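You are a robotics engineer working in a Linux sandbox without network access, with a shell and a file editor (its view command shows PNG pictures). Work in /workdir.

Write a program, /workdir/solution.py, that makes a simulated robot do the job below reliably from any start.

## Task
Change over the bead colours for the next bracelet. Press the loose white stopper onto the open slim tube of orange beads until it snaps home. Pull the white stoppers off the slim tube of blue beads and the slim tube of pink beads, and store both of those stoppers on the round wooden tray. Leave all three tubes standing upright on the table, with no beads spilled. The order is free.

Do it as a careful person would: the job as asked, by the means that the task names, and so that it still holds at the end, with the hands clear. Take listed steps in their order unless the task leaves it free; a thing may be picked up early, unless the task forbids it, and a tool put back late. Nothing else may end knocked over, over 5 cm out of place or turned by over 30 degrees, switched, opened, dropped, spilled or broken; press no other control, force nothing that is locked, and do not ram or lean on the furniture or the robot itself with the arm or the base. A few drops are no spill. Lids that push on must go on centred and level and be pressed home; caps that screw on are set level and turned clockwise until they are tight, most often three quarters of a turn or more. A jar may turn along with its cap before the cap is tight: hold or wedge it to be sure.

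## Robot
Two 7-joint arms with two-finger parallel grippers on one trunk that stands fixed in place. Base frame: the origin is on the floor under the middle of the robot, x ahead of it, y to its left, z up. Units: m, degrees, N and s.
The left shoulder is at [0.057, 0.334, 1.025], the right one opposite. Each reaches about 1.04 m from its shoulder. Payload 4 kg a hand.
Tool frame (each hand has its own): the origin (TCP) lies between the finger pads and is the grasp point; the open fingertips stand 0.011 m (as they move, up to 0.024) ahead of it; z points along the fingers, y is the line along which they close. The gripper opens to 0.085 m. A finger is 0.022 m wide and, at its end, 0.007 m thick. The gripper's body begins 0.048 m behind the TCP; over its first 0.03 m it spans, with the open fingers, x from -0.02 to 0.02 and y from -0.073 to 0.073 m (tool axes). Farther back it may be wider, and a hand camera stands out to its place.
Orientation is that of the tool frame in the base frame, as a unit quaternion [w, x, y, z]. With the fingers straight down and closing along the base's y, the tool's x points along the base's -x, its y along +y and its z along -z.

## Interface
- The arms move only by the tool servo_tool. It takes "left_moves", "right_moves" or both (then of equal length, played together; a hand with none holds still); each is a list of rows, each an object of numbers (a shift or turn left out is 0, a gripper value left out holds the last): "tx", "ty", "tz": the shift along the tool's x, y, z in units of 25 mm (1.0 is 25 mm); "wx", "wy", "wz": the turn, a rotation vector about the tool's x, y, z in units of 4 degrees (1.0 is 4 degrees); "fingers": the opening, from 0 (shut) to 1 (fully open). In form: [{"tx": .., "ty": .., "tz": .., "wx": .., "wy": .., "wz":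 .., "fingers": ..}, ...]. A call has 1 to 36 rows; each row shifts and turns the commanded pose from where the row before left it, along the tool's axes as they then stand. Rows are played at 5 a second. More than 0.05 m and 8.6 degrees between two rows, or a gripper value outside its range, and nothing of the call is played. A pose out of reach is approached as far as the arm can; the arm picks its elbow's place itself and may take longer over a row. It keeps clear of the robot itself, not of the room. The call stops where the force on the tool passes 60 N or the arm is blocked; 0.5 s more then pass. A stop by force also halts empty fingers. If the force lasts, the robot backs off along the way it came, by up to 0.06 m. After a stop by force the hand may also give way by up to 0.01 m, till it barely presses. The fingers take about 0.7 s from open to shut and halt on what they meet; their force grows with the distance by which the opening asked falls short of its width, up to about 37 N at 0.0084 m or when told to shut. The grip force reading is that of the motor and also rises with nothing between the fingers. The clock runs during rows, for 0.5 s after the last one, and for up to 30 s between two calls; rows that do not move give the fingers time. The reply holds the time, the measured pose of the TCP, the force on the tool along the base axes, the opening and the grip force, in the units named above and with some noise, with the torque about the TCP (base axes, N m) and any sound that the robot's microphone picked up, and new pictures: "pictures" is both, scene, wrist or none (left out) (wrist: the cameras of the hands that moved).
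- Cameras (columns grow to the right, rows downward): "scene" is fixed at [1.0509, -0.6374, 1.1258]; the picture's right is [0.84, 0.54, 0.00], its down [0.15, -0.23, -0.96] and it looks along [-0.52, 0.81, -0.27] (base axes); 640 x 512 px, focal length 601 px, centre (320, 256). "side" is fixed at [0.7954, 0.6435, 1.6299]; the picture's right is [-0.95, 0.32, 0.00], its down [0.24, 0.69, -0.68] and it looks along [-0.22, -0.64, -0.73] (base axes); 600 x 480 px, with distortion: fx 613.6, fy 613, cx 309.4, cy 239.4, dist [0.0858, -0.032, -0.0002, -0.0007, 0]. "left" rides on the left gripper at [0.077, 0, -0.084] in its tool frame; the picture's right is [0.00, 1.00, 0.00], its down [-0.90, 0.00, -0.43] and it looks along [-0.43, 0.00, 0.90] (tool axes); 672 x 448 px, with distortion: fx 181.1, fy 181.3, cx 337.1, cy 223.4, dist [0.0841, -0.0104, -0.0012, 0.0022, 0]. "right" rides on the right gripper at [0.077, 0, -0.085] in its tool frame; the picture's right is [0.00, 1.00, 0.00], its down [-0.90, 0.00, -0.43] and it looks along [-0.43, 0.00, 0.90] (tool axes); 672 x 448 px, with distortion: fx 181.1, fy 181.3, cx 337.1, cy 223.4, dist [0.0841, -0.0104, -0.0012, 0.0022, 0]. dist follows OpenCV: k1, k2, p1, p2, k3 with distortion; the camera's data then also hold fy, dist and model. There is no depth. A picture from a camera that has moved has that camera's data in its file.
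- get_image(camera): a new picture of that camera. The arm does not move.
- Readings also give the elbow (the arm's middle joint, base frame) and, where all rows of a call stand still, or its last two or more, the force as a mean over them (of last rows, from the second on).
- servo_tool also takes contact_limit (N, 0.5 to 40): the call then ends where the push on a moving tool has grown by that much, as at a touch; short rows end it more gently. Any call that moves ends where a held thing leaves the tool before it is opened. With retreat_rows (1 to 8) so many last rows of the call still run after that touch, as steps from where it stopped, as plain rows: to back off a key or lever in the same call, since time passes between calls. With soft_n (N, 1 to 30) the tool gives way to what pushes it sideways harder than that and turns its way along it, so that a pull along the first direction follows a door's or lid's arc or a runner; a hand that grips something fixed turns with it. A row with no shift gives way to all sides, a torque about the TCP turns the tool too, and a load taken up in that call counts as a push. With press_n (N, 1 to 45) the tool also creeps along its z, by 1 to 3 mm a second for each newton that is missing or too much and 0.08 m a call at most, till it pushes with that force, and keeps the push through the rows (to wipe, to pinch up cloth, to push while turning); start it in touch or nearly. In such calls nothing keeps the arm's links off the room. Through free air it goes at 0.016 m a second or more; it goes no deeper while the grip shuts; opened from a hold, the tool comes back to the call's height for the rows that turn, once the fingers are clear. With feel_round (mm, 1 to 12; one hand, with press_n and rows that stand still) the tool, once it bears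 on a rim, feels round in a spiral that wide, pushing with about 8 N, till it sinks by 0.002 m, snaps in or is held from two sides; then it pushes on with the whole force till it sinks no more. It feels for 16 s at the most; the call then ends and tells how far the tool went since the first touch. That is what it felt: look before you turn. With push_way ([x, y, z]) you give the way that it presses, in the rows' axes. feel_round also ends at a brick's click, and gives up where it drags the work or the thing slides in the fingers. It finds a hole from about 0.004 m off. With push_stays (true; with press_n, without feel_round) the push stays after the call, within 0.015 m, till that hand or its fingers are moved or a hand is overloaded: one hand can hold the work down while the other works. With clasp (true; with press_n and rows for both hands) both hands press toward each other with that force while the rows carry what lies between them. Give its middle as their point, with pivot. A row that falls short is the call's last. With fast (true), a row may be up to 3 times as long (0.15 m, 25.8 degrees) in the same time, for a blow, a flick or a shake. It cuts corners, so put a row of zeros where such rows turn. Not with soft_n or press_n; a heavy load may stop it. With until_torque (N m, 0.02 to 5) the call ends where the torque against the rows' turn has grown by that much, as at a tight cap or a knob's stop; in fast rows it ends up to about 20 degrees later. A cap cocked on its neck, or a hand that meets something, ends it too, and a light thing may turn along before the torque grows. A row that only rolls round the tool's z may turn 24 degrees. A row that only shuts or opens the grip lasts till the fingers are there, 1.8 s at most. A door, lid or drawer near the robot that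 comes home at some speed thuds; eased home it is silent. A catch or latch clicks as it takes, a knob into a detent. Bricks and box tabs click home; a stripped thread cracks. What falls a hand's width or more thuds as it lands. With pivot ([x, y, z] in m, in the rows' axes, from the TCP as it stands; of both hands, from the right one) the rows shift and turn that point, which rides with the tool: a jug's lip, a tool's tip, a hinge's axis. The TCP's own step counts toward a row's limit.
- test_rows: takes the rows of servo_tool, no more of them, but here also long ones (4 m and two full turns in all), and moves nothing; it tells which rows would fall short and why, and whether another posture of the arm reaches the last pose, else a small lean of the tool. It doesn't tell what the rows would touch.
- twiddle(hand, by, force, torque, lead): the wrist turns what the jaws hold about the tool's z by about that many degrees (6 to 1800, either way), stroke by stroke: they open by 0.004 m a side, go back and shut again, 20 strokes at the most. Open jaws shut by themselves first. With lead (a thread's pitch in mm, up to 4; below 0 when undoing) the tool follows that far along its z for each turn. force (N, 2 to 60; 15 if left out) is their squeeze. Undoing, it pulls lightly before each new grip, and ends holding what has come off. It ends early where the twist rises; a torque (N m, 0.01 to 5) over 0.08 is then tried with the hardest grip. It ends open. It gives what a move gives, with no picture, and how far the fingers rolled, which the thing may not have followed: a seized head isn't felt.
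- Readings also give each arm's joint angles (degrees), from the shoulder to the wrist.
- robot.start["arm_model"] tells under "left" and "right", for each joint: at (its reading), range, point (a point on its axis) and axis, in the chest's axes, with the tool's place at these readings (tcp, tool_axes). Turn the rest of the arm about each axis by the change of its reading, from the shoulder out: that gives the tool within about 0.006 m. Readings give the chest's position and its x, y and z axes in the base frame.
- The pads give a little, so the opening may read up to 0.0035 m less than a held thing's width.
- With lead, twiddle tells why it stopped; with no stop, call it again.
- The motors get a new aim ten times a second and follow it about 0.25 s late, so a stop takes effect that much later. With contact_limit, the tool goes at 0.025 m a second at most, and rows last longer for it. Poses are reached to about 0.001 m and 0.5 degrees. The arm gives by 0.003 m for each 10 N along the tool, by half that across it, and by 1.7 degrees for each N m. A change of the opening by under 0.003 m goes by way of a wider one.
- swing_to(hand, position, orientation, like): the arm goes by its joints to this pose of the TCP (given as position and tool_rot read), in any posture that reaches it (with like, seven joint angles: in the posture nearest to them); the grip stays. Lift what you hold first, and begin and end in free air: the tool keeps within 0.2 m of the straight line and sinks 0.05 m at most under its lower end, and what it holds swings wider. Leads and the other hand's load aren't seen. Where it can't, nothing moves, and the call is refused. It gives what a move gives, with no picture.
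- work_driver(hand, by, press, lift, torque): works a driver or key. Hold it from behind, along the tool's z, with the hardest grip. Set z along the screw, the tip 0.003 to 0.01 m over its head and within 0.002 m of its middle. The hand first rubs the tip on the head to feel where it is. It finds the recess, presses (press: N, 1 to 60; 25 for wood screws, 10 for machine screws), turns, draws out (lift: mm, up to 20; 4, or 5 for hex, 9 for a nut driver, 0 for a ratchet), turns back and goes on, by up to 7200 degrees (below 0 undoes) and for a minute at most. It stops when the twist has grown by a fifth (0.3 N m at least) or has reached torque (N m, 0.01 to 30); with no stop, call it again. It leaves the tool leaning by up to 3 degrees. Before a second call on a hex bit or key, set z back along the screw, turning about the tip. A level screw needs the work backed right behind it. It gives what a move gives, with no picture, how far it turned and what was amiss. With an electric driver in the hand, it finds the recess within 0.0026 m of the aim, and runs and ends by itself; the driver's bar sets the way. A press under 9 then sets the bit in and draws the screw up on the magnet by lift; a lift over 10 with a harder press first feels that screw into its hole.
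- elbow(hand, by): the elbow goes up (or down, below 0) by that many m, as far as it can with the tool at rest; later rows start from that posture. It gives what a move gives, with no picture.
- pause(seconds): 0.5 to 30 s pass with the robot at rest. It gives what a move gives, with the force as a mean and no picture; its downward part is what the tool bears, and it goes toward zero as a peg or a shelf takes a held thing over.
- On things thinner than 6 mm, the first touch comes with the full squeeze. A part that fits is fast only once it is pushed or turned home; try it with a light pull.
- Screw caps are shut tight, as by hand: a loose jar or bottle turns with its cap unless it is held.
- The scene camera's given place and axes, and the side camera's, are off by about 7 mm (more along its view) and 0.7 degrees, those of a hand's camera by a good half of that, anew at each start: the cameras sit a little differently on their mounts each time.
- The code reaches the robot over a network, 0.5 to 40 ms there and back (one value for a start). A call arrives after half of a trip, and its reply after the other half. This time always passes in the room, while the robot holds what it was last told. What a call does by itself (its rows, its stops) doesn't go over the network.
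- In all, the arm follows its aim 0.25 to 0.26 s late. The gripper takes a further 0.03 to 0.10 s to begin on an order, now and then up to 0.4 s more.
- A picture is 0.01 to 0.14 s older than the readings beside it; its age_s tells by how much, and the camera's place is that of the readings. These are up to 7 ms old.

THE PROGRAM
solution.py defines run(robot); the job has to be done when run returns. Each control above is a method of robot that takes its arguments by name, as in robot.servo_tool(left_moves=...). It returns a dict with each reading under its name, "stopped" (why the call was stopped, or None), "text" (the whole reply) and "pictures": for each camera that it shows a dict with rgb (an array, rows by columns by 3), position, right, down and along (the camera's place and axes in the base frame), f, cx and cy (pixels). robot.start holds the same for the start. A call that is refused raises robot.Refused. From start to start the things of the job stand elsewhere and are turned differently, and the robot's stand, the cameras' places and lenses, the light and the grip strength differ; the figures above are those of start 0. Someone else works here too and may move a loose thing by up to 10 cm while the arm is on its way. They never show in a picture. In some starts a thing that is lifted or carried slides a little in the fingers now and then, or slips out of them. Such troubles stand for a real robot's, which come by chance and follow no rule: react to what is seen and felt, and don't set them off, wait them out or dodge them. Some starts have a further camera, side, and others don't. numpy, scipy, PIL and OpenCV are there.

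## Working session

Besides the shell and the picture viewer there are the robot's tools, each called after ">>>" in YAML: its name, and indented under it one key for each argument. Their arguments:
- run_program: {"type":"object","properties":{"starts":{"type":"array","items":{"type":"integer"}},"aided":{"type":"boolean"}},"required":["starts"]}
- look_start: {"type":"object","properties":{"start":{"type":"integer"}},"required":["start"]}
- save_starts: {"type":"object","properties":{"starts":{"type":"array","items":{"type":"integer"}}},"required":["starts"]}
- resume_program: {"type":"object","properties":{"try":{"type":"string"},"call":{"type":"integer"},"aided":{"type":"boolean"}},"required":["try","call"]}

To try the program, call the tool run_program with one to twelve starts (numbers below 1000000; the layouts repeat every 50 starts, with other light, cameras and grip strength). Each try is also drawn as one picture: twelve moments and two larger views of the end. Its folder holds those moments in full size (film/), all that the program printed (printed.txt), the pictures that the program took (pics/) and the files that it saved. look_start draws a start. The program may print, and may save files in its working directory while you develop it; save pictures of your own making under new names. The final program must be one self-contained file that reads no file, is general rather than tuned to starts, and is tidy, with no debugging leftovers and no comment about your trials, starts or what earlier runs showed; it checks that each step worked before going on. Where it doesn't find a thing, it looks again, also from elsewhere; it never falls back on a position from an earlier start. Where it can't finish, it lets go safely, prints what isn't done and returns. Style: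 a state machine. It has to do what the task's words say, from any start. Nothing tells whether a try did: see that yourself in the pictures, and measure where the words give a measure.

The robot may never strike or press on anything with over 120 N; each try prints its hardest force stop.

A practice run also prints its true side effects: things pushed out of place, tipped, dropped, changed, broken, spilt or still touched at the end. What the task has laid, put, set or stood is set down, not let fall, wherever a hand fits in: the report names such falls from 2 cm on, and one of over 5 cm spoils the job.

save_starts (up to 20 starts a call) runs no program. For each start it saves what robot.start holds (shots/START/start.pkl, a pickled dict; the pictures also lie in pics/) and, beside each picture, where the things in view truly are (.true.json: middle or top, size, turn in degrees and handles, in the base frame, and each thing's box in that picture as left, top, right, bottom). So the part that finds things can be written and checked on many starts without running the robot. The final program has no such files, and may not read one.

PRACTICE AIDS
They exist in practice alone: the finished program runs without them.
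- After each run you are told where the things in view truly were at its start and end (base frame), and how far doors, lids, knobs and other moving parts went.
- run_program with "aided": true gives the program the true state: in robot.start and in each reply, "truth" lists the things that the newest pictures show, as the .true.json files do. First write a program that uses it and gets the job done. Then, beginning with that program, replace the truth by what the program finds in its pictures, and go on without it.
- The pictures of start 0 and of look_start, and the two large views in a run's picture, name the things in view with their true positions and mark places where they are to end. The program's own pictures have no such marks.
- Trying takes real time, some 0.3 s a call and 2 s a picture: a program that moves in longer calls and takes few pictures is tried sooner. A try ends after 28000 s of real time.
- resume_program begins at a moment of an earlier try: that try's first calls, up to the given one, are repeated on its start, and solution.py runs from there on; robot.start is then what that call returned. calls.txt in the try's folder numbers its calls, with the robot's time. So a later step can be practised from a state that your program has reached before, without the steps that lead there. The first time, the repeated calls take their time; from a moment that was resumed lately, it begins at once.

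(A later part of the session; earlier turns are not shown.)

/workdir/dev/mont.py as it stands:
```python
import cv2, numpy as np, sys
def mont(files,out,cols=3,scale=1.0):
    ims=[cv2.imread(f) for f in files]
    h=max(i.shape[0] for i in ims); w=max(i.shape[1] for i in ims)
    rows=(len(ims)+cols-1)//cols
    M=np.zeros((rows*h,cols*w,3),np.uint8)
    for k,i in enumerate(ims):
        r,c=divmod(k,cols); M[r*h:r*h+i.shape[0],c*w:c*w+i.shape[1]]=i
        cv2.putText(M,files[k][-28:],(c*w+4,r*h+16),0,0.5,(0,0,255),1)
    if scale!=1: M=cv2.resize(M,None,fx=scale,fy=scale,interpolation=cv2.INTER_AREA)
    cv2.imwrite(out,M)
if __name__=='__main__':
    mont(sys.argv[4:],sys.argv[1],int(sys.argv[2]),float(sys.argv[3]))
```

View /workdir/dev/m1.png

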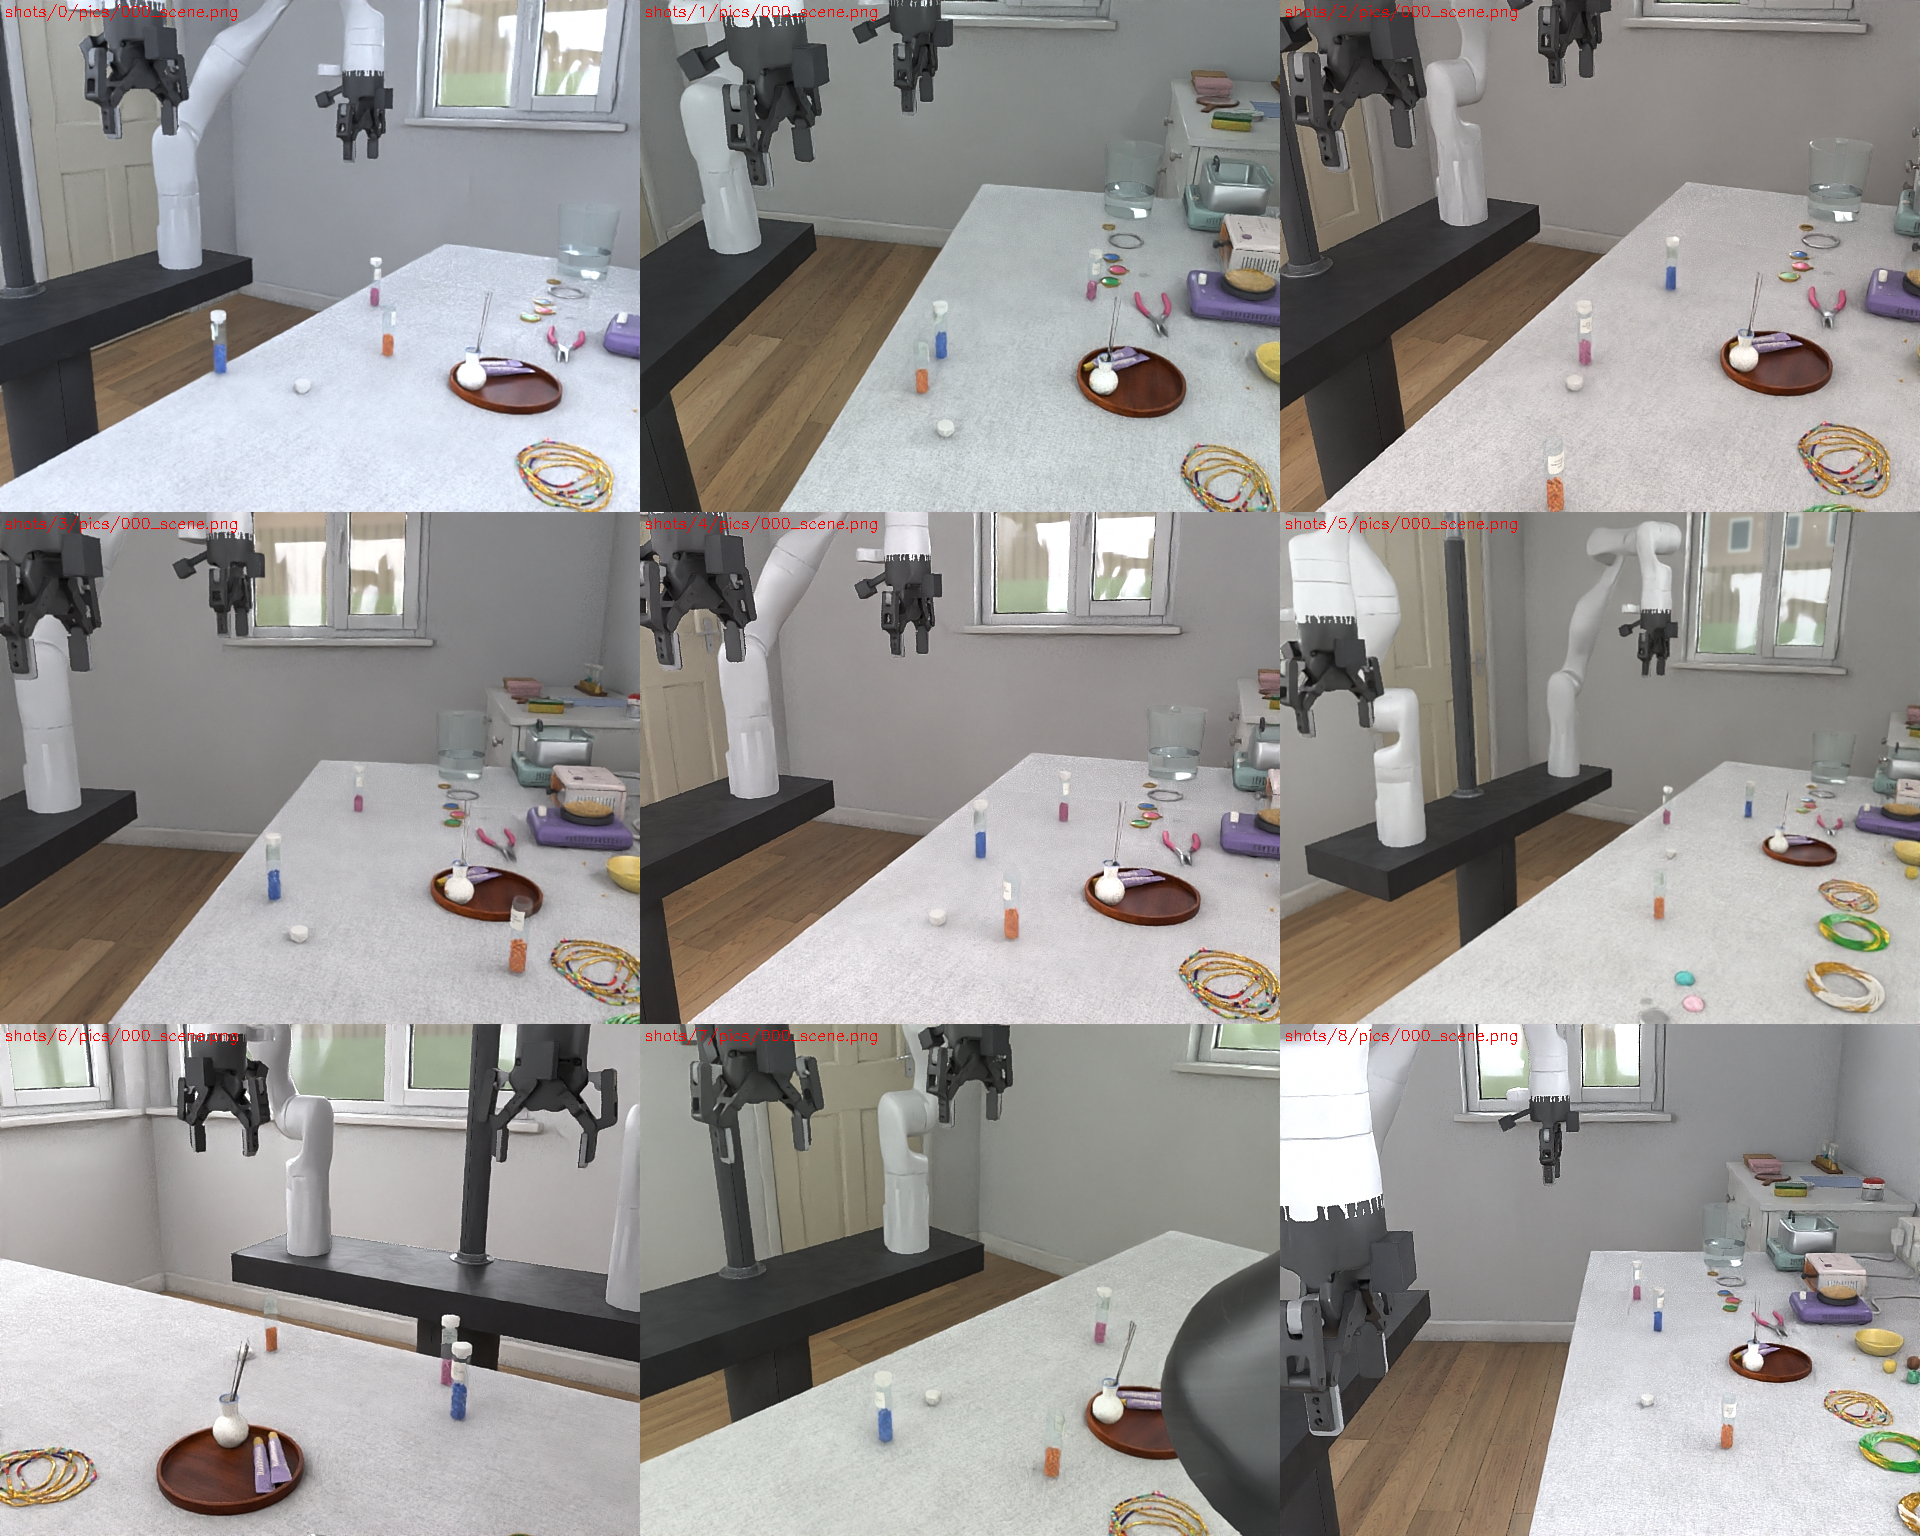

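View /workdir/dev/m2.png

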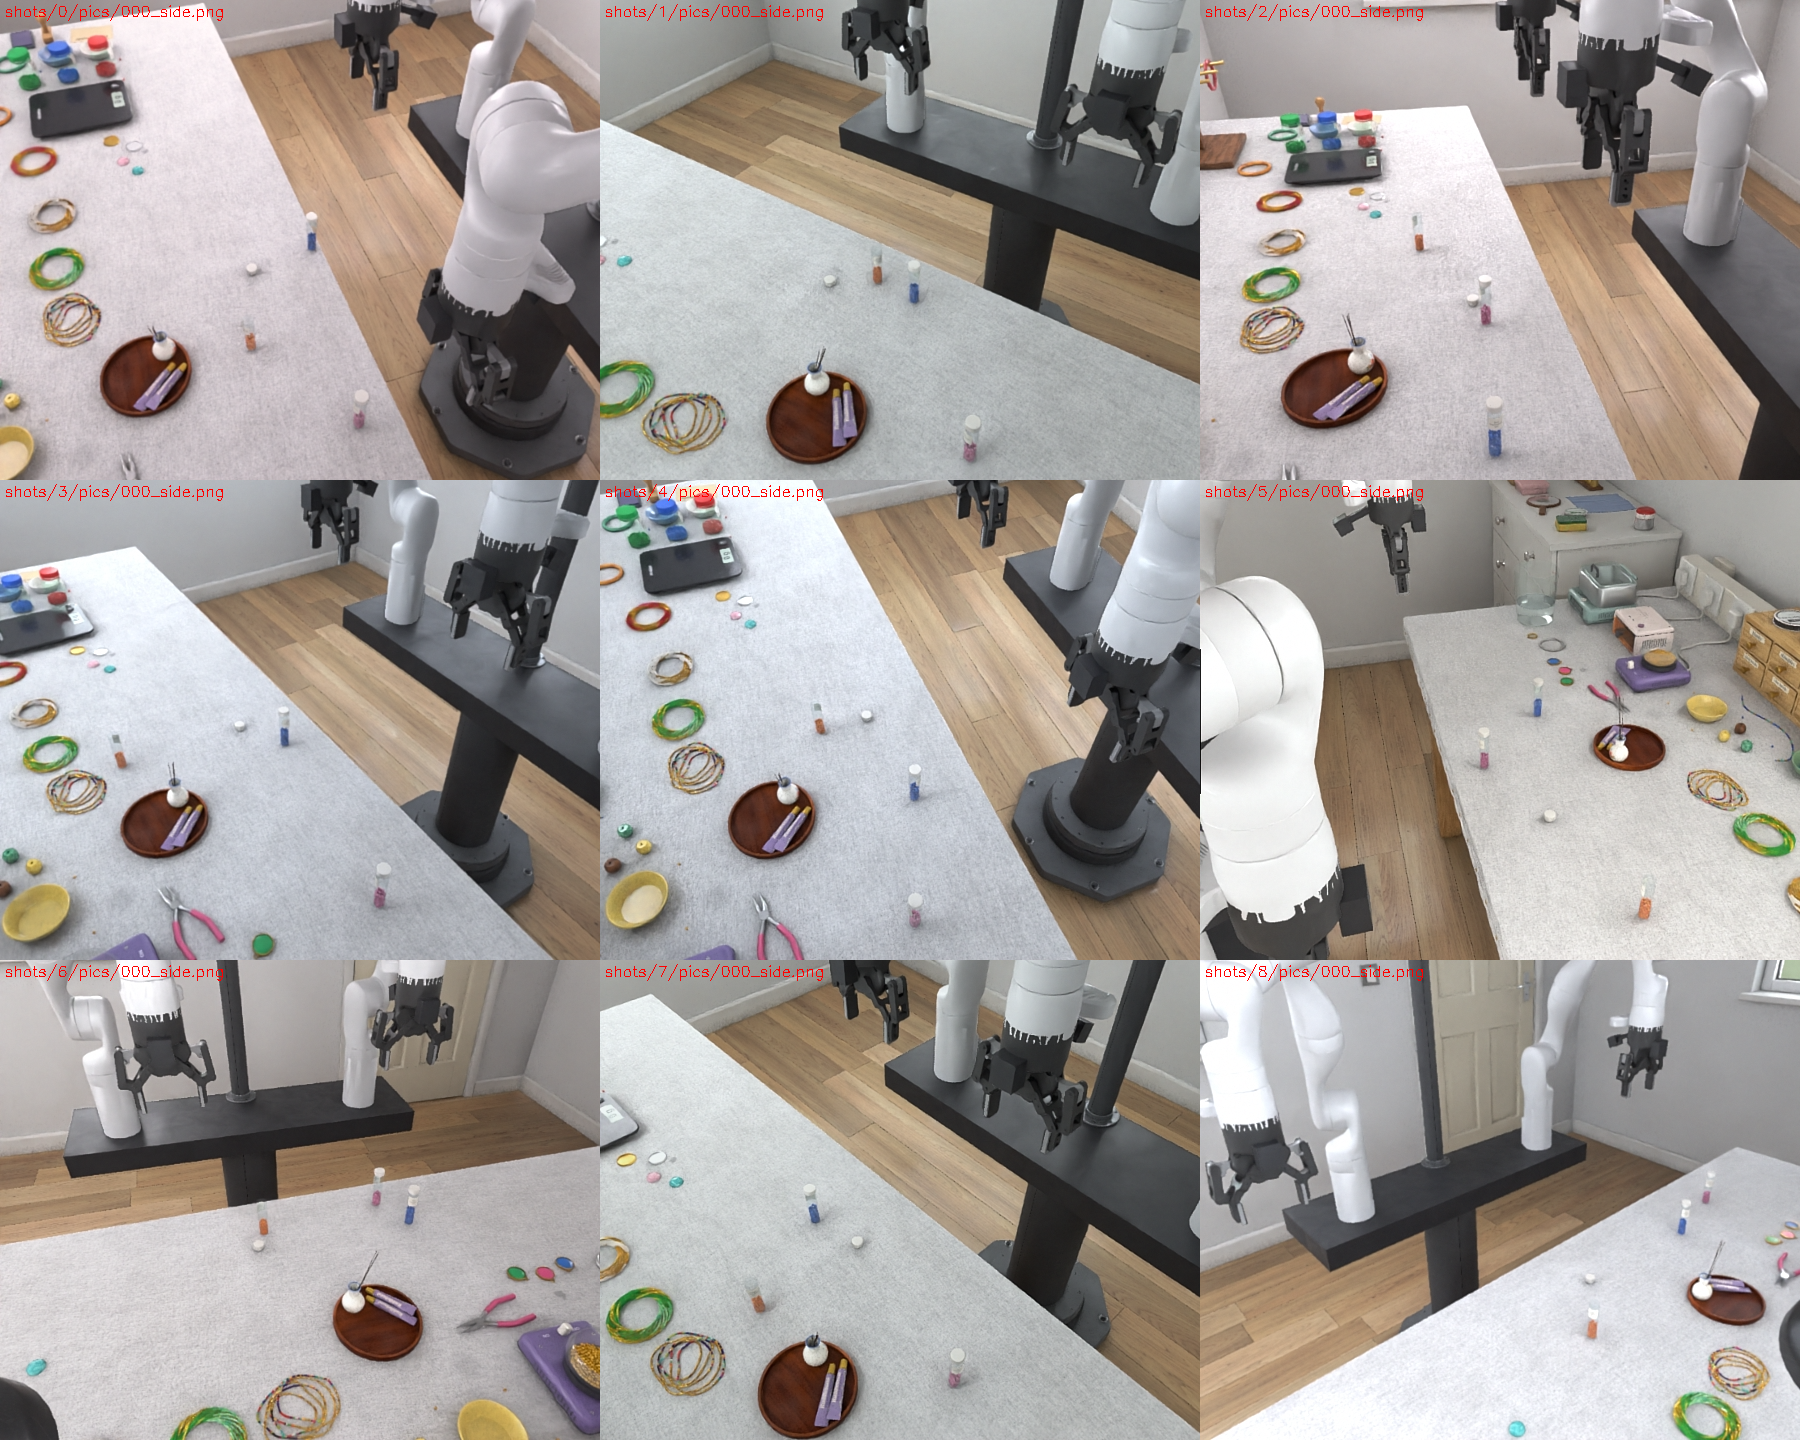

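```bash
cd /workdir; cat > dev/summ.py <<'E'
import pickle, json, glob, numpy as np, cv2
out={}
for s in range(50):
    try: d=pickle.load(open(f'shots/{s}/start.pkl','rb'))
    except: continue
    th={}; col={}
    for f in glob.glob(f'shots/{s}/pics/*.true.json'):
        cam=f.split('_')[-1].split('.')[0]
        for t in json.load(open(f))['things']:
            th[(t['name'],tuple(t['centre']))]=t
            if t['name']=='seed bead tube' and 'box' in t and cam in('scene','side'):
                l,tp,r,b=t['box']; im=d['pictures'][cam]['rgb'][max(tp,0):b,max(l,0):r].astype(int)
                if im.size==0: continue
                R,G,B=im[...,0],im[...,1],im[...,2]
                sc=np.array([((R-B>60)&(G-B>15)).sum(),(B-R>50).sum(),((R-G>35)&(B-G>10)).sum()])
                col[tuple(t['centre'])]=col.get(tuple(t['centre']),0)+sc
    tubes={'obp'[int(np.argmax(v))]:k[:2] for k,v in col.items()}
    loose=[c for (n,c) in th if n=='bead tube stopper' and c[2]<0.8]
    tray=[(c,t['yaw']) for (n,c),t in th.items() if 'tray' in n]
    P=np.array(list(tubes.values()))
    dm=min(np.linalg.norm(P[i]-P[j]) for i in range(len(P)) for j in range(i))
    ds=min(np.linalg.norm(P-np.array(loose[0][:2]),axis=1)) if loose else -1
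    dt=min(np.linalg.norm(P-np.array(tray[0][0][:2]),axis=1))
    print(s,tubes.get('o'),tubes.get('b'),tubes.get('p'),'loose',loose and loose[0][:2],'tray',tray[0][0][:2],tray[0][1],'%.3f %.3f %.3f'%(dm,ds,dt),'side' in d['pictures'], set(t['foot_top_z'][0] for (n,c),t in th.items() if n=='seed bead tube'))
    out[s]=dict(tubes=tubes,loose=loose,tray=tray[0][0])
json.dump(out,open('dev/layouts.json','w'))
E
python3 dev/summ.py; python3 - <<'E'
import cv2, numpy as np, json
crops=[]
for s in [2,3,6,10,11,12]:
    im=cv2.imread(f'/workdir/shots/{s}/pics/000_scene.png')
    for t in json.load(open(f'/workdir/shots/{s}/pics/000_scene.true.json'))['things']:
        if t['name'] in('seed bead tube',) or (t['name']=='bead tube stopper' and t['centre'][2]<.8):
            l,tp,r,b=t['box']; cx,cy=(l+r)//2,(tp+b)//2
            c=cv2.getRectSubPix(im,(40,110),(cx,cy-3))
            crops.append(cv2.resize(c,None,fx=4,fy=4,interpolation=cv2.INTER_CUBIC))
n=len(crops)//2
cv2.imwrite('/workdir/dev/m1.png',np.vstack([np.hstack(crops[:n]),np.hstack(crops[n:2*n])]))
E
```

```text
0 (0.714, 0.086) (0.548, -0.088) (0.598, 0.269) loose (0.67, -0.07) tray (0.884, 0.081) -150.0 0.217 0.123 0.170 True {0.76}
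1 (0.57, -0.052) (0.574, 0.027) (0.771, 0.241) loose (0.62, -0.12) tray (0.834, 0.031) -150.0 0.079 0.084 0.219 True {0.76}
2 (0.644, -0.359) (0.588, 0.135) (0.557, -0.114) loose (0.57, -0.17) tray (0.784, -0.019) -150.0 0.251 0.057 0.246 True {0.76}
3 (0.902, -0.14) (0.617, -0.03) (0.679, 0.342) loose (0.67, -0.12) tray (0.884, 0.031) -150.0 0.305 0.104 0.172 True {0.76}
4 (0.761, -0.07) (0.649, 0.128) (0.726, 0.325) loose (0.67, -0.07) tray (0.884, 0.081) -150.0 0.212 0.091 0.195 True {0.76}
5 (0.689, -0.398) (0.694, 0.141) (0.544, -0.003) loose [] tray (0.834, -0.019) -150.0 0.208 -1.000 0.213 True {0.76}
6 (0.581, -0.053) (0.626, 0.231) (0.555, 0.19) loose (0.62, -0.07) tray (0.834, 0.081) -150.0 0.082 0.043 0.256 True {0.76}
7 (0.764, -0.076) (0.591, -0.164) (0.627, 0.218) loose (0.57, -0.07) tray (0.784, 0.081) -150.0 0.194 0.096 0.158 True {0.76}
8 (0.776, -0.24) (0.695, 0.178) (0.655, 0.353) loose [] tray (0.884, 0.031) -150.0 0.180 -1.000 0.239 True {0.76}
9 (0.552, -0.014) (0.523, 0.15) (0.495, 0.293) loose (0.62, -0.12) tray (0.834, 0.031) -150.0 0.146 0.126 0.286 True {0.76}
10 (0.857, -0.21) (0.672, -0.038) (0.687, 0.173) loose (0.62, -0.12) tray (0.834, 0.031) -150.0 0.212 0.097 0.176 True {0.76}
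11 (0.621, -0.156) (0.736, -0.116) (0.603, 0.023) loose (0.62, -0.12) tray (0.834, 0.031) -150.0 0.122 0.036 0.177 True {0.76}
12 (0.579, -0.189) (0.652, 0.104) (0.749, 0.178) loose (0.57, -0.12) tray (0.784, 0.031) -150.0 0.122 0.070 0.151 True {0.76}
13 (0.665, -0.158) (0.853, 0.236) (0.743, 0.066) loose (0.67, -0.07) tray (0.884, 0.081) -150.0 0.202 0.088 0.142 True {0.76}
14 (0.566, -0.123) (0.689, -0.237) (0.753, 0.104) loose (0.67, -0.12) tray (0.884, 0.031) -150.0 0.168 0.104 0.150 True {0.76}
15 (0.558, -0.249) (0.572, 0.107) (0.556, 0.173) loose (0.62, -0.12) tray (0.834, 0.031) -150.0 0.068 0.143 0.273 True {0.76}
16 (0.8, -0.049) (0.582, 0.237) (0.643, 0.415) loose [] tray (0.884, 0.081) -150.0 0.188 -1.000 0.155 True {0.76}
17 (0.823, -0.146) (0.685, -0.106) (0.473, 0.201) loose (0.57, -0.07) tray (0.784, 0.081) -150.0 0.144 0.121 0.212 True {0.76}
18 (0.539, -0.044) (0.658, 0.221) (0.525, 0.163) loose (0.57, -0.12) tray (0.784, 0.031) -150.0 0.145 0.082 0.228 True {0.76}
19 (0.609, -0.212) (0.635, -0.118) (0.755, 0.23) loose (0.62, -0.07) tray (0.834, 0.081) -150.0 0.098 0.050 0.169 True {0.76}
20 (0.587, -0.347) (0.545, 0.04) (0.67, 0.077) loose (0.62, -0.12) tray (0.834, 0.031) -150.0 0.130 0.177 0.170 True {0.76}
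21 (0.78, -0.231) (0.617, 0.031) (0.659, 0.204) loose [] tray (0.784, -0.019) -150.0 0.178 -1.000 0.174 True {0.76}
22 (0.658, -0.232) (0.726, 0.024) (0.707, 0.292) loose (0.67, -0.12) tray (0.884, 0.031) -150.0 0.265 0.113 0.158 True {0.76}
23 (0.844, -0.222) (0.632, 0.19) (0.657, 0.027) loose (0.62, -0.07) tray (0.834, 0.081) -150.0 0.165 0.104 0.185 True {0.76}
24 (0.686, -0.389) (0.662, -0.226) (0.746, 0.289) loose (0.62, -0.12) tray (0.834, 0.031) -150.0 0.165 0.114 0.273 True {0.76}
25 (0.658, -0.008) (0.762, 0.01) (0.63, 0.043) loose (0.67, -0.12) tray (0.884, 0.031) -150.0 0.058 0.113 0.124 True {0.76}
26 (0.881, -0.099) (0.593, 0.071) (0.569, 0.338) loose [] tray (0.884, 0.031) -150.0 0.268 -1.000 0.130 True {0.76}
27 (0.64, -0.257) (0.498, -0.143) (0.613, 0.207) loose (0.62, -0.07) tray (0.834, 0.081) -150.0 0.182 0.142 0.254 True {0.76}
28 (0.54, -0.103) (0.562, 0.122) (0.756, 0.228) loose (0.67, -0.12) tray (0.884, 0.031) -150.0 0.221 0.131 0.235 True {0.76}
29 (0.72, -0.198) (0.493, 0.062) (0.577, 0.326) loose (0.57, -0.12) tray (0.784, 0.031) -150.0 0.277 0.169 0.238 True {0.76}
30 (0.536, 0.004) (0.744, -0.043) (0.582, 0.17) loose (0.57, -0.07) tray (0.784, 0.081) -150.0 0.172 0.081 0.130 True {0.76}
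31 (0.799, -0.257) (0.904, -0.07) (0.76, 0.047) loose (0.67, -0.07) tray (0.884, 0.081) -150.0 0.186 0.148 0.129 True {0.76}
32 (0.566, -0.346) (0.638, 0.21) (0.631, 0.039) loose (0.62, -0.12) tray (0.834, 0.031) -150.0 0.171 0.159 0.203 True {0.76}
33 (0.559, -0.256) (0.721, -0.171) (0.576, 0.018) loose (0.67, -0.12) tray (0.884, 0.031) -150.0 0.183 0.072 0.260 True {0.76}
34 (0.719, -0.142) (0.468, 0.106) (0.495, 0.008) loose (0.57, -0.12) tray (0.784, 0.031) -150.0 0.102 0.148 0.185 True {0.76}
35 (0.574, -0.274) (0.524, -0.072) (0.729, 0.171) loose (0.62, -0.12) tray (0.834, 0.031) -150.0 0.208 0.107 0.175 True {0.76}
36 (0.835, -0.215) (0.769, 0.217) (0.61, 0.04) loose (0.62, -0.12) tray (0.834, 0.031) -150.0 0.238 0.160 0.197 True {0.76}
37 (0.647, -0.164) (0.536, -0.218) (0.778, 0.209) loose (0.62, -0.12) tray (0.834, 0.031) -150.0 0.123 0.052 0.187 True {0.76}
38 (0.59, 0.006) (0.506, 0.09) (0.494, 0.207) loose (0.62, -0.17) tray (0.834, -0.019) -150.0 0.118 0.179 0.245 True {0.76}
39 (0.567, -0.011) (0.688, 0.106) (0.639, 0.059) loose (0.67, -0.12) tray (0.884, 0.031) -150.0 0.068 0.150 0.210 True {0.76}
```

View /workdir/dev/m1.png

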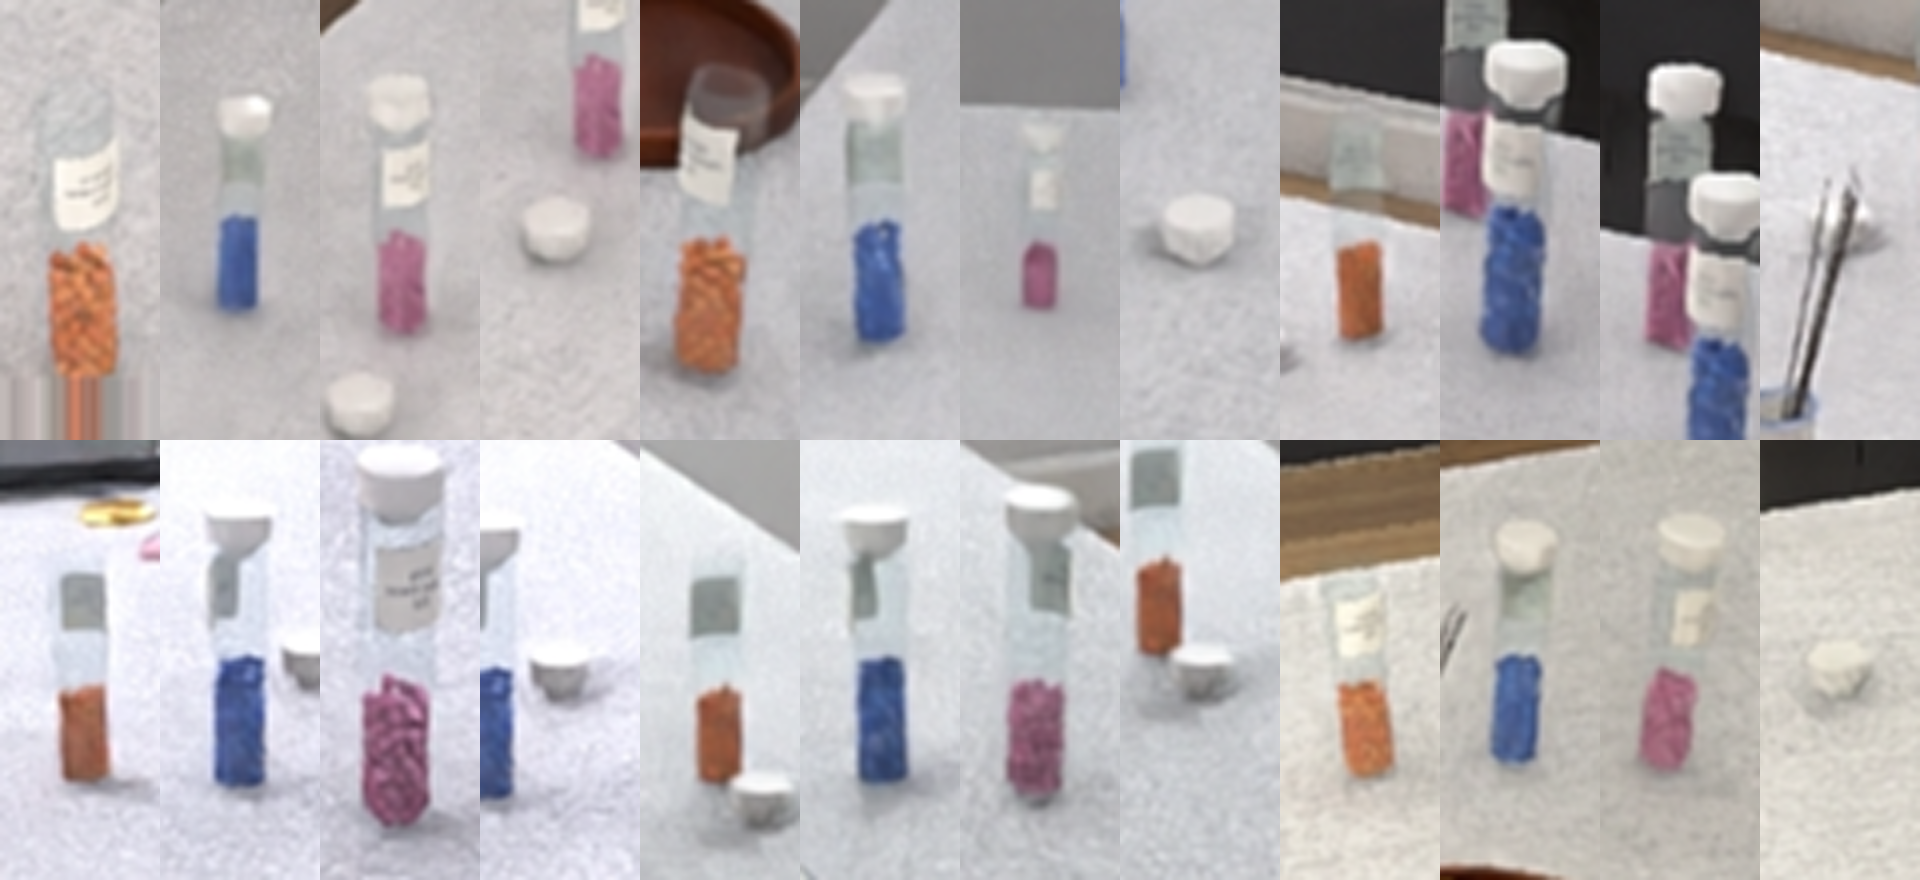

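```bash
cd /workdir; cat > dev/base.py <<'E'
import math, pickle
import numpy as np
from scipy.spatial.transform import Rotation as Rot
np.set_printoptions(precision=4, suppress=True, linewidth=160)
UP = np.array([0, 0, 1.0])

def frame(az, tilt, cam_up=True):
    """tool z points along azimuth az (deg), tilt deg from straight down; camera on upper side"""
    a, t = math.radians(az), math.radians(tilt)
    u = np.array([math.cos(a), math.sin(a), 0])
    z = u * math.sin(t) - UP * math.cos(t)
    x = u * math.cos(t) + UP * math.sin(t)
    if not cam_up: x = -x
    return np.column_stack([x, np.cross(z, x), z])

def quat(R):
    q = Rot.from_matrix(R).as_quat(); return [float(q[3]), float(q[0]), float(q[1]), float(q[2])]

class Bot:
    def __init__(s, robot):
        s.r = robot; s.last = dict(robot.start); s.log = []; s.keep(robot.start, 'start')
    def keep(s, rep, tag):
        s.last.update(rep); s.log.append((tag, rep)); return rep
    def save(s):
        pickle.dump(s.log, open('log.pkl', 'wb'))
    def pose(s, h):
        q = s.last[h + '_tool_rot']
        return np.array(s.last[h + '_position']), Rot.from_quat([q[1], q[2], q[3], q[0]]).as_matrix()
    def rows(s, h, way, step=0.04, turn=7.0, fingers=None, start=None):
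        p, R = start or s.pose(h); out = []
        for p1, R1 in way:
            p1 = np.array(p1, float)
            if R1 is None: R1 = R
            rv = Rot.from_matrix(R.T @ R1).as_rotvec()
            n = max(1, math.ceil(np.linalg.norm(p1 - p) / step), math.ceil(math.degrees(np.linalg.norm(rv)) / turn))
            d = (p1 - p) / n; w = np.degrees(rv) / n / 4; dR = Rot.from_rotvec(rv / n).as_matrix()
            for i in range(n):
                t = R.T @ d / 0.025
                row = dict(tx=t[0], ty=t[1], tz=t[2], wx=w[0], wy=w[1], wz=w[2])
                if fingers is not None: row['fingers'] = fingers
                out.append({k: float(v) for k, v in row.items()}); R = R @ dR
            p = p1
        return out
    def show(s, tag, hands=('left', 'right')):
        L = s.last
        print('##', tag, 't', L['time_s'], 'stopped', L['stopped'])
        for h in hands:
            print('   ', h, L[h + '_position'], L[h + '_tool_rot'], 'F', L[h + '_force'], 'T', L[h + '_wrist_torque'], 'w', L[h + '_width'], 'g', L[h + '_gripper_force'], L[h + '_joint angles'], L[h+'_elbow'])
        extra = [l for l in L['text'].split('\n') if not l.startswith(('left_', 'right_', 'time_s', 'chest'))]
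        if extra: print('    text:', extra)
    def move(s, h, p, R=None, step=0.04, turn=7.0, fingers=None, tag='move', **kw):
        return s.play(h, s.rows(h, [(p, R)], step, turn, fingers), tag, **kw)
    def play(s, h, rows, tag='rows', **kw):
        while rows:
            part, rows = rows[:36], rows[36:]
            k = dict(kw)
            if rows: k.pop('pictures', None)
            rep = s.keep(s.r.servo_tool(**{h + '_moves': part}, **k), tag)
            s.show(tag, [h])
            if rep['stopped']: break
        return rep
    def grip(s, h, f, tag='grip', **kw):
        return s.play(h, [dict(fingers=f)], tag, **kw)
    def swing(s, h, p, R, like=None):
        kw = dict(like=like) if like else {}
        rep = s.keep(s.r.swing_to(hand=h, position=[float(v) for v in p], orientation=quat(R), **kw), 'swing'); s.show('swing', [h]); return rep
    def pic(s, c, tag='pic'):
        rep = s.r.get_image(camera=c); s.log.append((tag, rep)); return rep
E
cat > dev/e1.py <<'E'
def run(robot):
    b = Bot(robot)
    try:
        cam = robot.start['pictures']['scene']
        c = cam['position']; al = cam['along'].copy(); al[2] = 0; al /= np.linalg.norm(al)
        az = math.degrees(math.atan2(al[1], al[0]))
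        P = c + 0.55 * al; P[2] = 0.90
        P0, R0 = b.pose('right')
        b.move('right', [P[0]-0.05, P[1], 1.0], frame(az, 0), tag='a')
        print(b.last['text'])
        b.move('right', P, frame(az, 0), tag='a', pictures='both')
        b.grip('right', 0.0, pictures='both')
        b.move('right', P, frame(az-90, 0), tag='b', pictures='both')
        b.grip('right', 1.0, pictures='both')
        b.move('right', P, frame(az-180, 0), tag='c', pictures='both')
        b.grip('right', 0.235, pictures='both')
        b.grip('right', 0.5, pictures='both')
        r = robot.test_rows(right_moves=b.rows('right', [([0.7, -0.2, 0.9], frame(60, 70))], step=1, turn=180))
        print(r)
        r = robot.test_rows(right_moves=b.rows('right', [([1.2, -0.2, 0.9], frame(60, 70))], step=1, turn=180))
        print(r)
        print(b.pic('left').keys())
        b.swing('left', [0.6, 0.25, 1.0], frame(-30, 40))
        b.pic('left')
    finally:
        b.save()
E
cat dev/base.py dev/e1.py > solution.py
```

```text
(no output)
```

>>> run_program:
  starts: [0]
  aided: true

```text
start 0: the program ran to its end; ended at 22 s after 13 calls; force stops 0; side effects: none; picture: runs/003_start0/film.png
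truly, at the start (base frame, m): seed bead tube middle [0.714, 0.086, 0.8], turned 108.0 degrees; seed bead tube middle [0.548, -0.088, 0.8], turned -64.0 degrees; round wooden tray middle [0.884, 0.081, 0.766], turned -150.0 degrees; seed bead tube middle [0.598, 0.269, 0.8], turned 83.0 degrees; bead tube stopper middle [0.598, 0.269, 0.842], turned 83.0 degrees; bead tube stopper middle [0.548, -0.088, 0.842], turned -64.0 degrees; bead tube stopper middle [0.67, -0.07, 0.767], turned -90.0 degrees; resin pendant middle [0.853, 0.356, 0.763], turned -60.0 degrees; resin pendant middle [0.853, 0.449, 0.763], turned -110.0 degrees; resin pendant middle [0.865, 0.402, 0.763], turned -85.0 degrees; tool drawer middle [0.739, 0.37, 0.641], slid to 0.0 (shut 0.0, open 0.32)
truly, at the end (base frame, m): seed bead tube middle [0.714, 0.086, 0.8], turned 108.0 degrees; seed bead tube middle [0.548, -0.088, 0.8], turned -64.0 degrees; round wooden tray middle [0.884, 0.081, 0.766], turned -150.0 degrees; seed bead tube middle [0.598, 0.269, 0.8], turned 83.0 degrees; bead tube stopper middle [0.598, 0.269, 0.842], turned 83.0 degrees; bead tube stopper middle [0.67, -0.07, 0.767], turned -90.0 degrees; bead tube stopper middle [0.548, -0.088, 0.842], turned -64.0 degrees; long beading needle middle [0.855, 0.062, 0.827], turned -153.0 degrees; long beading needle middle [0.852, 0.063, 0.827], turned -152.0 degrees; long beading needle middle [0.852, 0.064, 0.826], turned -153.0 degrees; long beading needle middle [0.851, 0.064, 0.826], turned -153.0 degrees; small flowered vase middle [0.849, 0.053, 0.789], turned -150.0 degrees; green and gold bead strand middle [1.003, -0.197, 0.764]; gold and rainbow bead strand middle [0.987, -0.074, 0.762]; polished cabochon stone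 middle [0.825, -0.42, 0.765], turned -90.0 degrees; glue tube cap middle [0.845, 0.085, 0.77], turned -48.0 degrees
truly, parts that move: tool drawer slides from 0 (shut) to 320 (open) mm: 0 at the start, 0 to 0 on the way, 0 at the end
0.84]}, {'name': 'round wooden tray', 'centre': [0.884, 0.081, 0.766], 'size': [0.14, 0.14, 0.012], 'yaw': -150.0, 'tilt': 0, 'foot_top_z': [0.76, 0.772]}, {'name': 'seed bead tube', 'centre': [0.598, 0.269, 0.8], 'size': [0.019, 0.019, 0.08], 'yaw': 83.0, 'tilt': 0, 'foot_top_z': [0.76, 0.84]}, {'name': 'bead tube stopper', 'centre': [0.67, -0.07, 0.767], 'size': [0.02, 0.02, 0.014], 'yaw': -90.0, 'tilt': 0, 'foot_top_z': [0.76, 0.774]}, {'name': 'bead tube stopper', 'centre': [0.598, 0.269, 0.842], 'size': [0.02, 0.02, 0.014], 'yaw': 83.0, 'tilt': 0, 'foot_top_z': [0.835, 0.849]}, {'name': 'bead tube stopper', 'centre': [0.548, -0.088, 0.842], 'size': [0.02, 0.02, 0.014], 'yaw': -64.0, 'tilt': 0, 'foot_top_z': [0.835, 0.849]}, {'name': 'long beading needle', 'centre': [0.855, 0.062, 0.827], 'size': [0.001, 0.001, 0.127], 'yaw': -153.0, 'tilt': 17, 'foot_top_z': [0.766, 0.888]}, {'name': 'long beading needle', 'centre': [0.852, 0.063, 0.827], 'size': [0.001, 0.001, 0.127], 'yaw': -152.0, 'tilt': 17, 'foot_top_z': [0.766, 0.888]}, {'name': 'long beading needle', 'centre': [0.852, 0.064, 0.826], 'size': [0.001, 0.001, 0.127], 'yaw': -153.0, 'tilt': 19, 'foot_top_z': [0.766, 0.887]}, {'name': 'long beading needle', 'centre': [0.851, 0.064, 0.826], 'size': [0.001, 0.001, 0.127], 'yaw': -153.0, 'tilt': 19, 'foot_top_z': [0.766, 0.886]}, {'name': 'small flowered vase', 'centre': [0.849, 0.053, 0.789], 'size': [0.036, 0.036, 0.052], 'yaw': -150.0, 'tilt': 0, 'foot_top_z': [0.764, 0.815]}, {'name': 'green and gold bead strand', 'centre': [1.003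, -0.197, 0.764], 'corners': [[1.045, -0.174, 0.763], [0.977, -0.156, 0.763], [0.966, -0.224, 0.764], [1.024, -0.238, 0.765]], 'top_z': 0.769}, {'name': 'gold and rainbow bead strand', 'centre': [0.987, -0.074, 0.762], 'corners': [[1.021, -0.119, 0.761], [1.009, -0.025, 0.761], [0.961, -0.023, 0.761], [0.97, -0.121, 0.761]], 'top_z': 0.767}, {'name': 'polished cabochon stone', 'centre': [0.825, -0.42, 0.765], 'size': [0.025, 0.024, 0.009], 'yaw': -90.0, 'tilt': 0, 'foot_top_z': [0.76, 0.769]}, {'name': 'glue tube cap', 'centre': [0.845, 0.085, 0.77], 'size': [0.011, 0.011, 0.014], 'yaw': -48.0, 'tilt': 88, 'foot_top_z': [0.764, 0.776]}], 'pictures': {}}
dict_keys(['stopped', 'text', 'taken', 'truth', 'pictures'])
## swing t 22.1 stopped None
    left [0.5994, 0.2498, 0.9995] [0.089, 0.908, -0.242, 0.33] F [0.2, 0.5, 0.3] T [0.02, 0.06, 0.0] w 0.085 g 0.1 [-4.7, 16.5, -2.0, 111.1, -50.3, 26.2, 73.7] [0.1796, 0.3445, 1.4269]
```

```bash
cd /workdir; ls runs/003_start0 runs/003_start0/pics; cut -c1-330 runs/003_start0/printed.txt; cat runs/003_start0/calls.txt | cut -c1-200; python3 dev/mont.py dev/m1.png 3 1 runs/003_start0/pics/*scene.png
```

```text
runs/003_start0:
calls.txt
film
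film.png
log.pkl
pics
printed.txt
solution.py

runs/003_start0/pics:
000_left.json
000_left.png
000_right.json
000_right.png
000_scene.json
000_scene.png
000_side.json
000_side.png
002_right.json
002_right.png
002_scene.json
002_scene.png
003_right.json
003_right.png
003_scene.json
003_scene.png
004_right.json
004_right.png
004_scene.json
004_scene.png
005_right.json
005_right.png
005_scene.json
005_scene.png
006_right.json
006_right.png
006_scene.json
006_scene.png
007_right.json
007_right.png
007_scene.json
007_scene.png
008_right.json
008_right.png
008_scene.json
008_scene.png
011_left.json
011_left.png
013_left.json
013_left.png
## a t 2.4 stopped None
    right [0.7046, -0.1738, 1.0015] [-0.002, 0.48, 0.877, 0.001] F [0.0, 0.0, 0.0] T [-0.02, 0.02, 0.03] w 0.0853 g 0.1 [12.0, 58.0, -8.6, 21.0, 7.3, 101.3, 107.4] [0.4092, -0.2606, 1.2487]
    text: ["right joints allow a turn about the tool's z of: [290.0, -70.0]"]
time_s: 2.4
left_position: [0.5231, 0.3456, 1.0209]
left_tool_rot: [0.001, 0.0, 1.0, 0.0]
left_force: [-1.0, -1.2, 0.2]
left_wrist_torque: [-0.01, -0.02, 0.0]
left_width: 0.085
left_gripper_force: 0.0
left_joint angles: [-36.6, 34.0, -59.9, 81.7, 29.4, 80.9, 156.5]
left_elbow: [0.241, 0.4739, 1.3767]
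right_position: [0.7046, -0.1738, 1.0015]
right_tool_rot: [-0.002, 0.48, 0.877, 0.001]
right_force: [0.0, 0.0, 0.0]
right_wrist_torque: [-0.02, 0.02, 0.03]
right_width: 0.0853
right_gripper_force: 0.1
right_joint angles: [12.0, 58.0, -8.6, 21.0, 7.3, 101.3, 107.4]
right_elbow: [0.4092, -0.2606, 1.2487]
right joints allow a turn about the tool's z of: [290.0, -70.0]
chest position: [-0.0002, -0.0001, 1.0248]
chest axes: [[1.0, 0.0, 0.0001], [0.0, 1.0, 0.0], [-0.0001, 0.0, 1.0]]
## a t 3.8 stopped None
    right [0.755, -0.1751, 0.9004] [0.003, 0.479, 0.878, -0.002] F [0.5, -0.2, -0.1] T [-0.01, -0.01, -0.02] w 0.0853 g 0.1 [12.5, 74.7, -7.4, 2.0, 7.7, 103.2, 110.0] [0.4581, -0.2465, 1.1367]
    text: ["right joints allow a turn about the tool's z of: [280.0, -60.0]"]
## grip t 5.1 stopped None
    right [0.7545, -0.1752, 0.8991] [0.003, 0.482, 0.876, -0.003] F [-0.2, 0.7, 0.0] T [0.05, 0.04, 0.04] w 0.0 g 29.4 [12.5, 74.7, -7.4, 2.3, 7.7, 103.0, 109.7] [0.4581, -0.2465, 1.1367]
    text: ["right joints allow a turn about the tool's z of: [280.0, -60.0]"]
## b t 8.9 stopped None
    right [0.7554, -0.1727, 0.8999] [-0.002, 0.96, 0.282, 0.002] F [-0.4, -0.6, 0.2] T [-0.03, -0.02, -0.01] w 0.0 g 29.8 [12.8, 74.6, 23.1, 1.1, -23.1, 104.1, 20.3] [0.4577, -0.2462, 1.134]
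    text: ["right joints allow a turn about the tool's z of: [190.0, -150.0]"]
## grip t 10.6 stopped None
    right [0.7555, -0.1731, 0.9] [-0.002, 0.96, 0.282, 0.002] F [-0.8, -0.2, -0.3] T [0.01, 0.0, 0.0] w 0.0847 g 0.1 [12.8, 74.6, 22.9, 1.2, -23.1, 104.1, 20.3] [0.4555, -0.2442, 1.1351]
    text: ["right joints allow a turn about the tool's z of: [190.0, -150.0]"]
## c t 14.5 stopped None
    right [0.7546, -0.1734, 0.8996] [0.001, 0.877, -0.48, 0.002] F [-0.9, 0.6, -0.4] T [0.05, 0.02, 0.0] w 0.0847 g 0.0 [13.6, 74.4, 57.8, 1.1, -57.2, 104.9, -69.9] [0.456, -0.2445, 1.1328]
    text: ["right joints allow a turn about the tool's z of: [90.0, -240.0]"]
## grip t 16.0 stopped None
    right [0.7545, -0.1739, 0.8994] [-0.001, 0.875, -0.483, 0.0] F [0.5, 0.7, -0.1] T [0.0, 0.0, -0.04] w 0.0206 g 0.0 [13.5, 74.3, 57.6, 1.4, -57.4, 104.8, -70.1] [0.4559, -0.246, 1.1306]
    text: ["right joints allow a turn about the tool's z of: [90.0, -240.0]"]
## grip t 17.3 stopped None
    right [0.7545, -0.1739, 0.8994] [-0.001, 0.875, -0.483, 0.0] F [-0.1, 0.8, 0.0] T [0.01, 0.01, -0.01] w 0.0421 g 0.1 [13.5, 74.3, 57.6, 1.4, -57.4, 104.8, -70.1] [0.4559, -0.246, 1.1306]
    text: ["right joints allow a turn about the tool's z of: [90.0, -240.0]"]
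{'stopped': None, 'text': 'every row is in reach', 'every row is in reach': '', 'truth': [{'name': 'seed bead tube', 'centre': [0.714, 0.086, 0.8], 'size': [0.019, 0.019, 0.08], 'yaw': 108.0, 'tilt': 0, 'foot_top_z': [0.76, 0.84]}, {'name': 'seed bead tube', 'centre': [0.548, -0.088, 0.8], 'size': [0.019, 0.019, 0.08], 'yaw': -6
{'stopped': None, 'text': 'right hand would fall short: row 1 (row 1: joint 4 at its end (1 is at the shoulder); short by 0.272 m and 78.0 degrees; no clear posture reaches the last pose from here)', 'right hand would fall short': 'row 1 (row 1: joint 4 at its end (1 is at the shoulder); short by 0.272 m and 78.0 degrees; no cle
dict_keys(['stopped', 'text', 'taken', 'truth', 'pictures'])
## swing t 22.1 stopped None
    left [0.5994, 0.2498, 0.9995] [0.089, 0.908, -0.242, 0.33] F [0.2, 0.5, 0.3] T [0.02, 0.06, 0.0] w 0.085 g 0.1 [-4.7, 16.5, -2.0, 111.1, -50.3, 26.2, 73.7] [0.1796, 0.3445, 1.4269]
1 2.4 s servo_tool
2 3.8 s servo_tool
3 5.1 s servo_tool
4 8.9 s servo_tool
5 10.6 s servo_tool
6 14.5 s servo_tool
7 16.0 s servo_tool
8 17.3 s servo_tool
9 17.3 s test_rows
10 17.3 s test_rows
11 17.3 s get_image
12 22.1 s swing_to
13 22.1 s get_image
```

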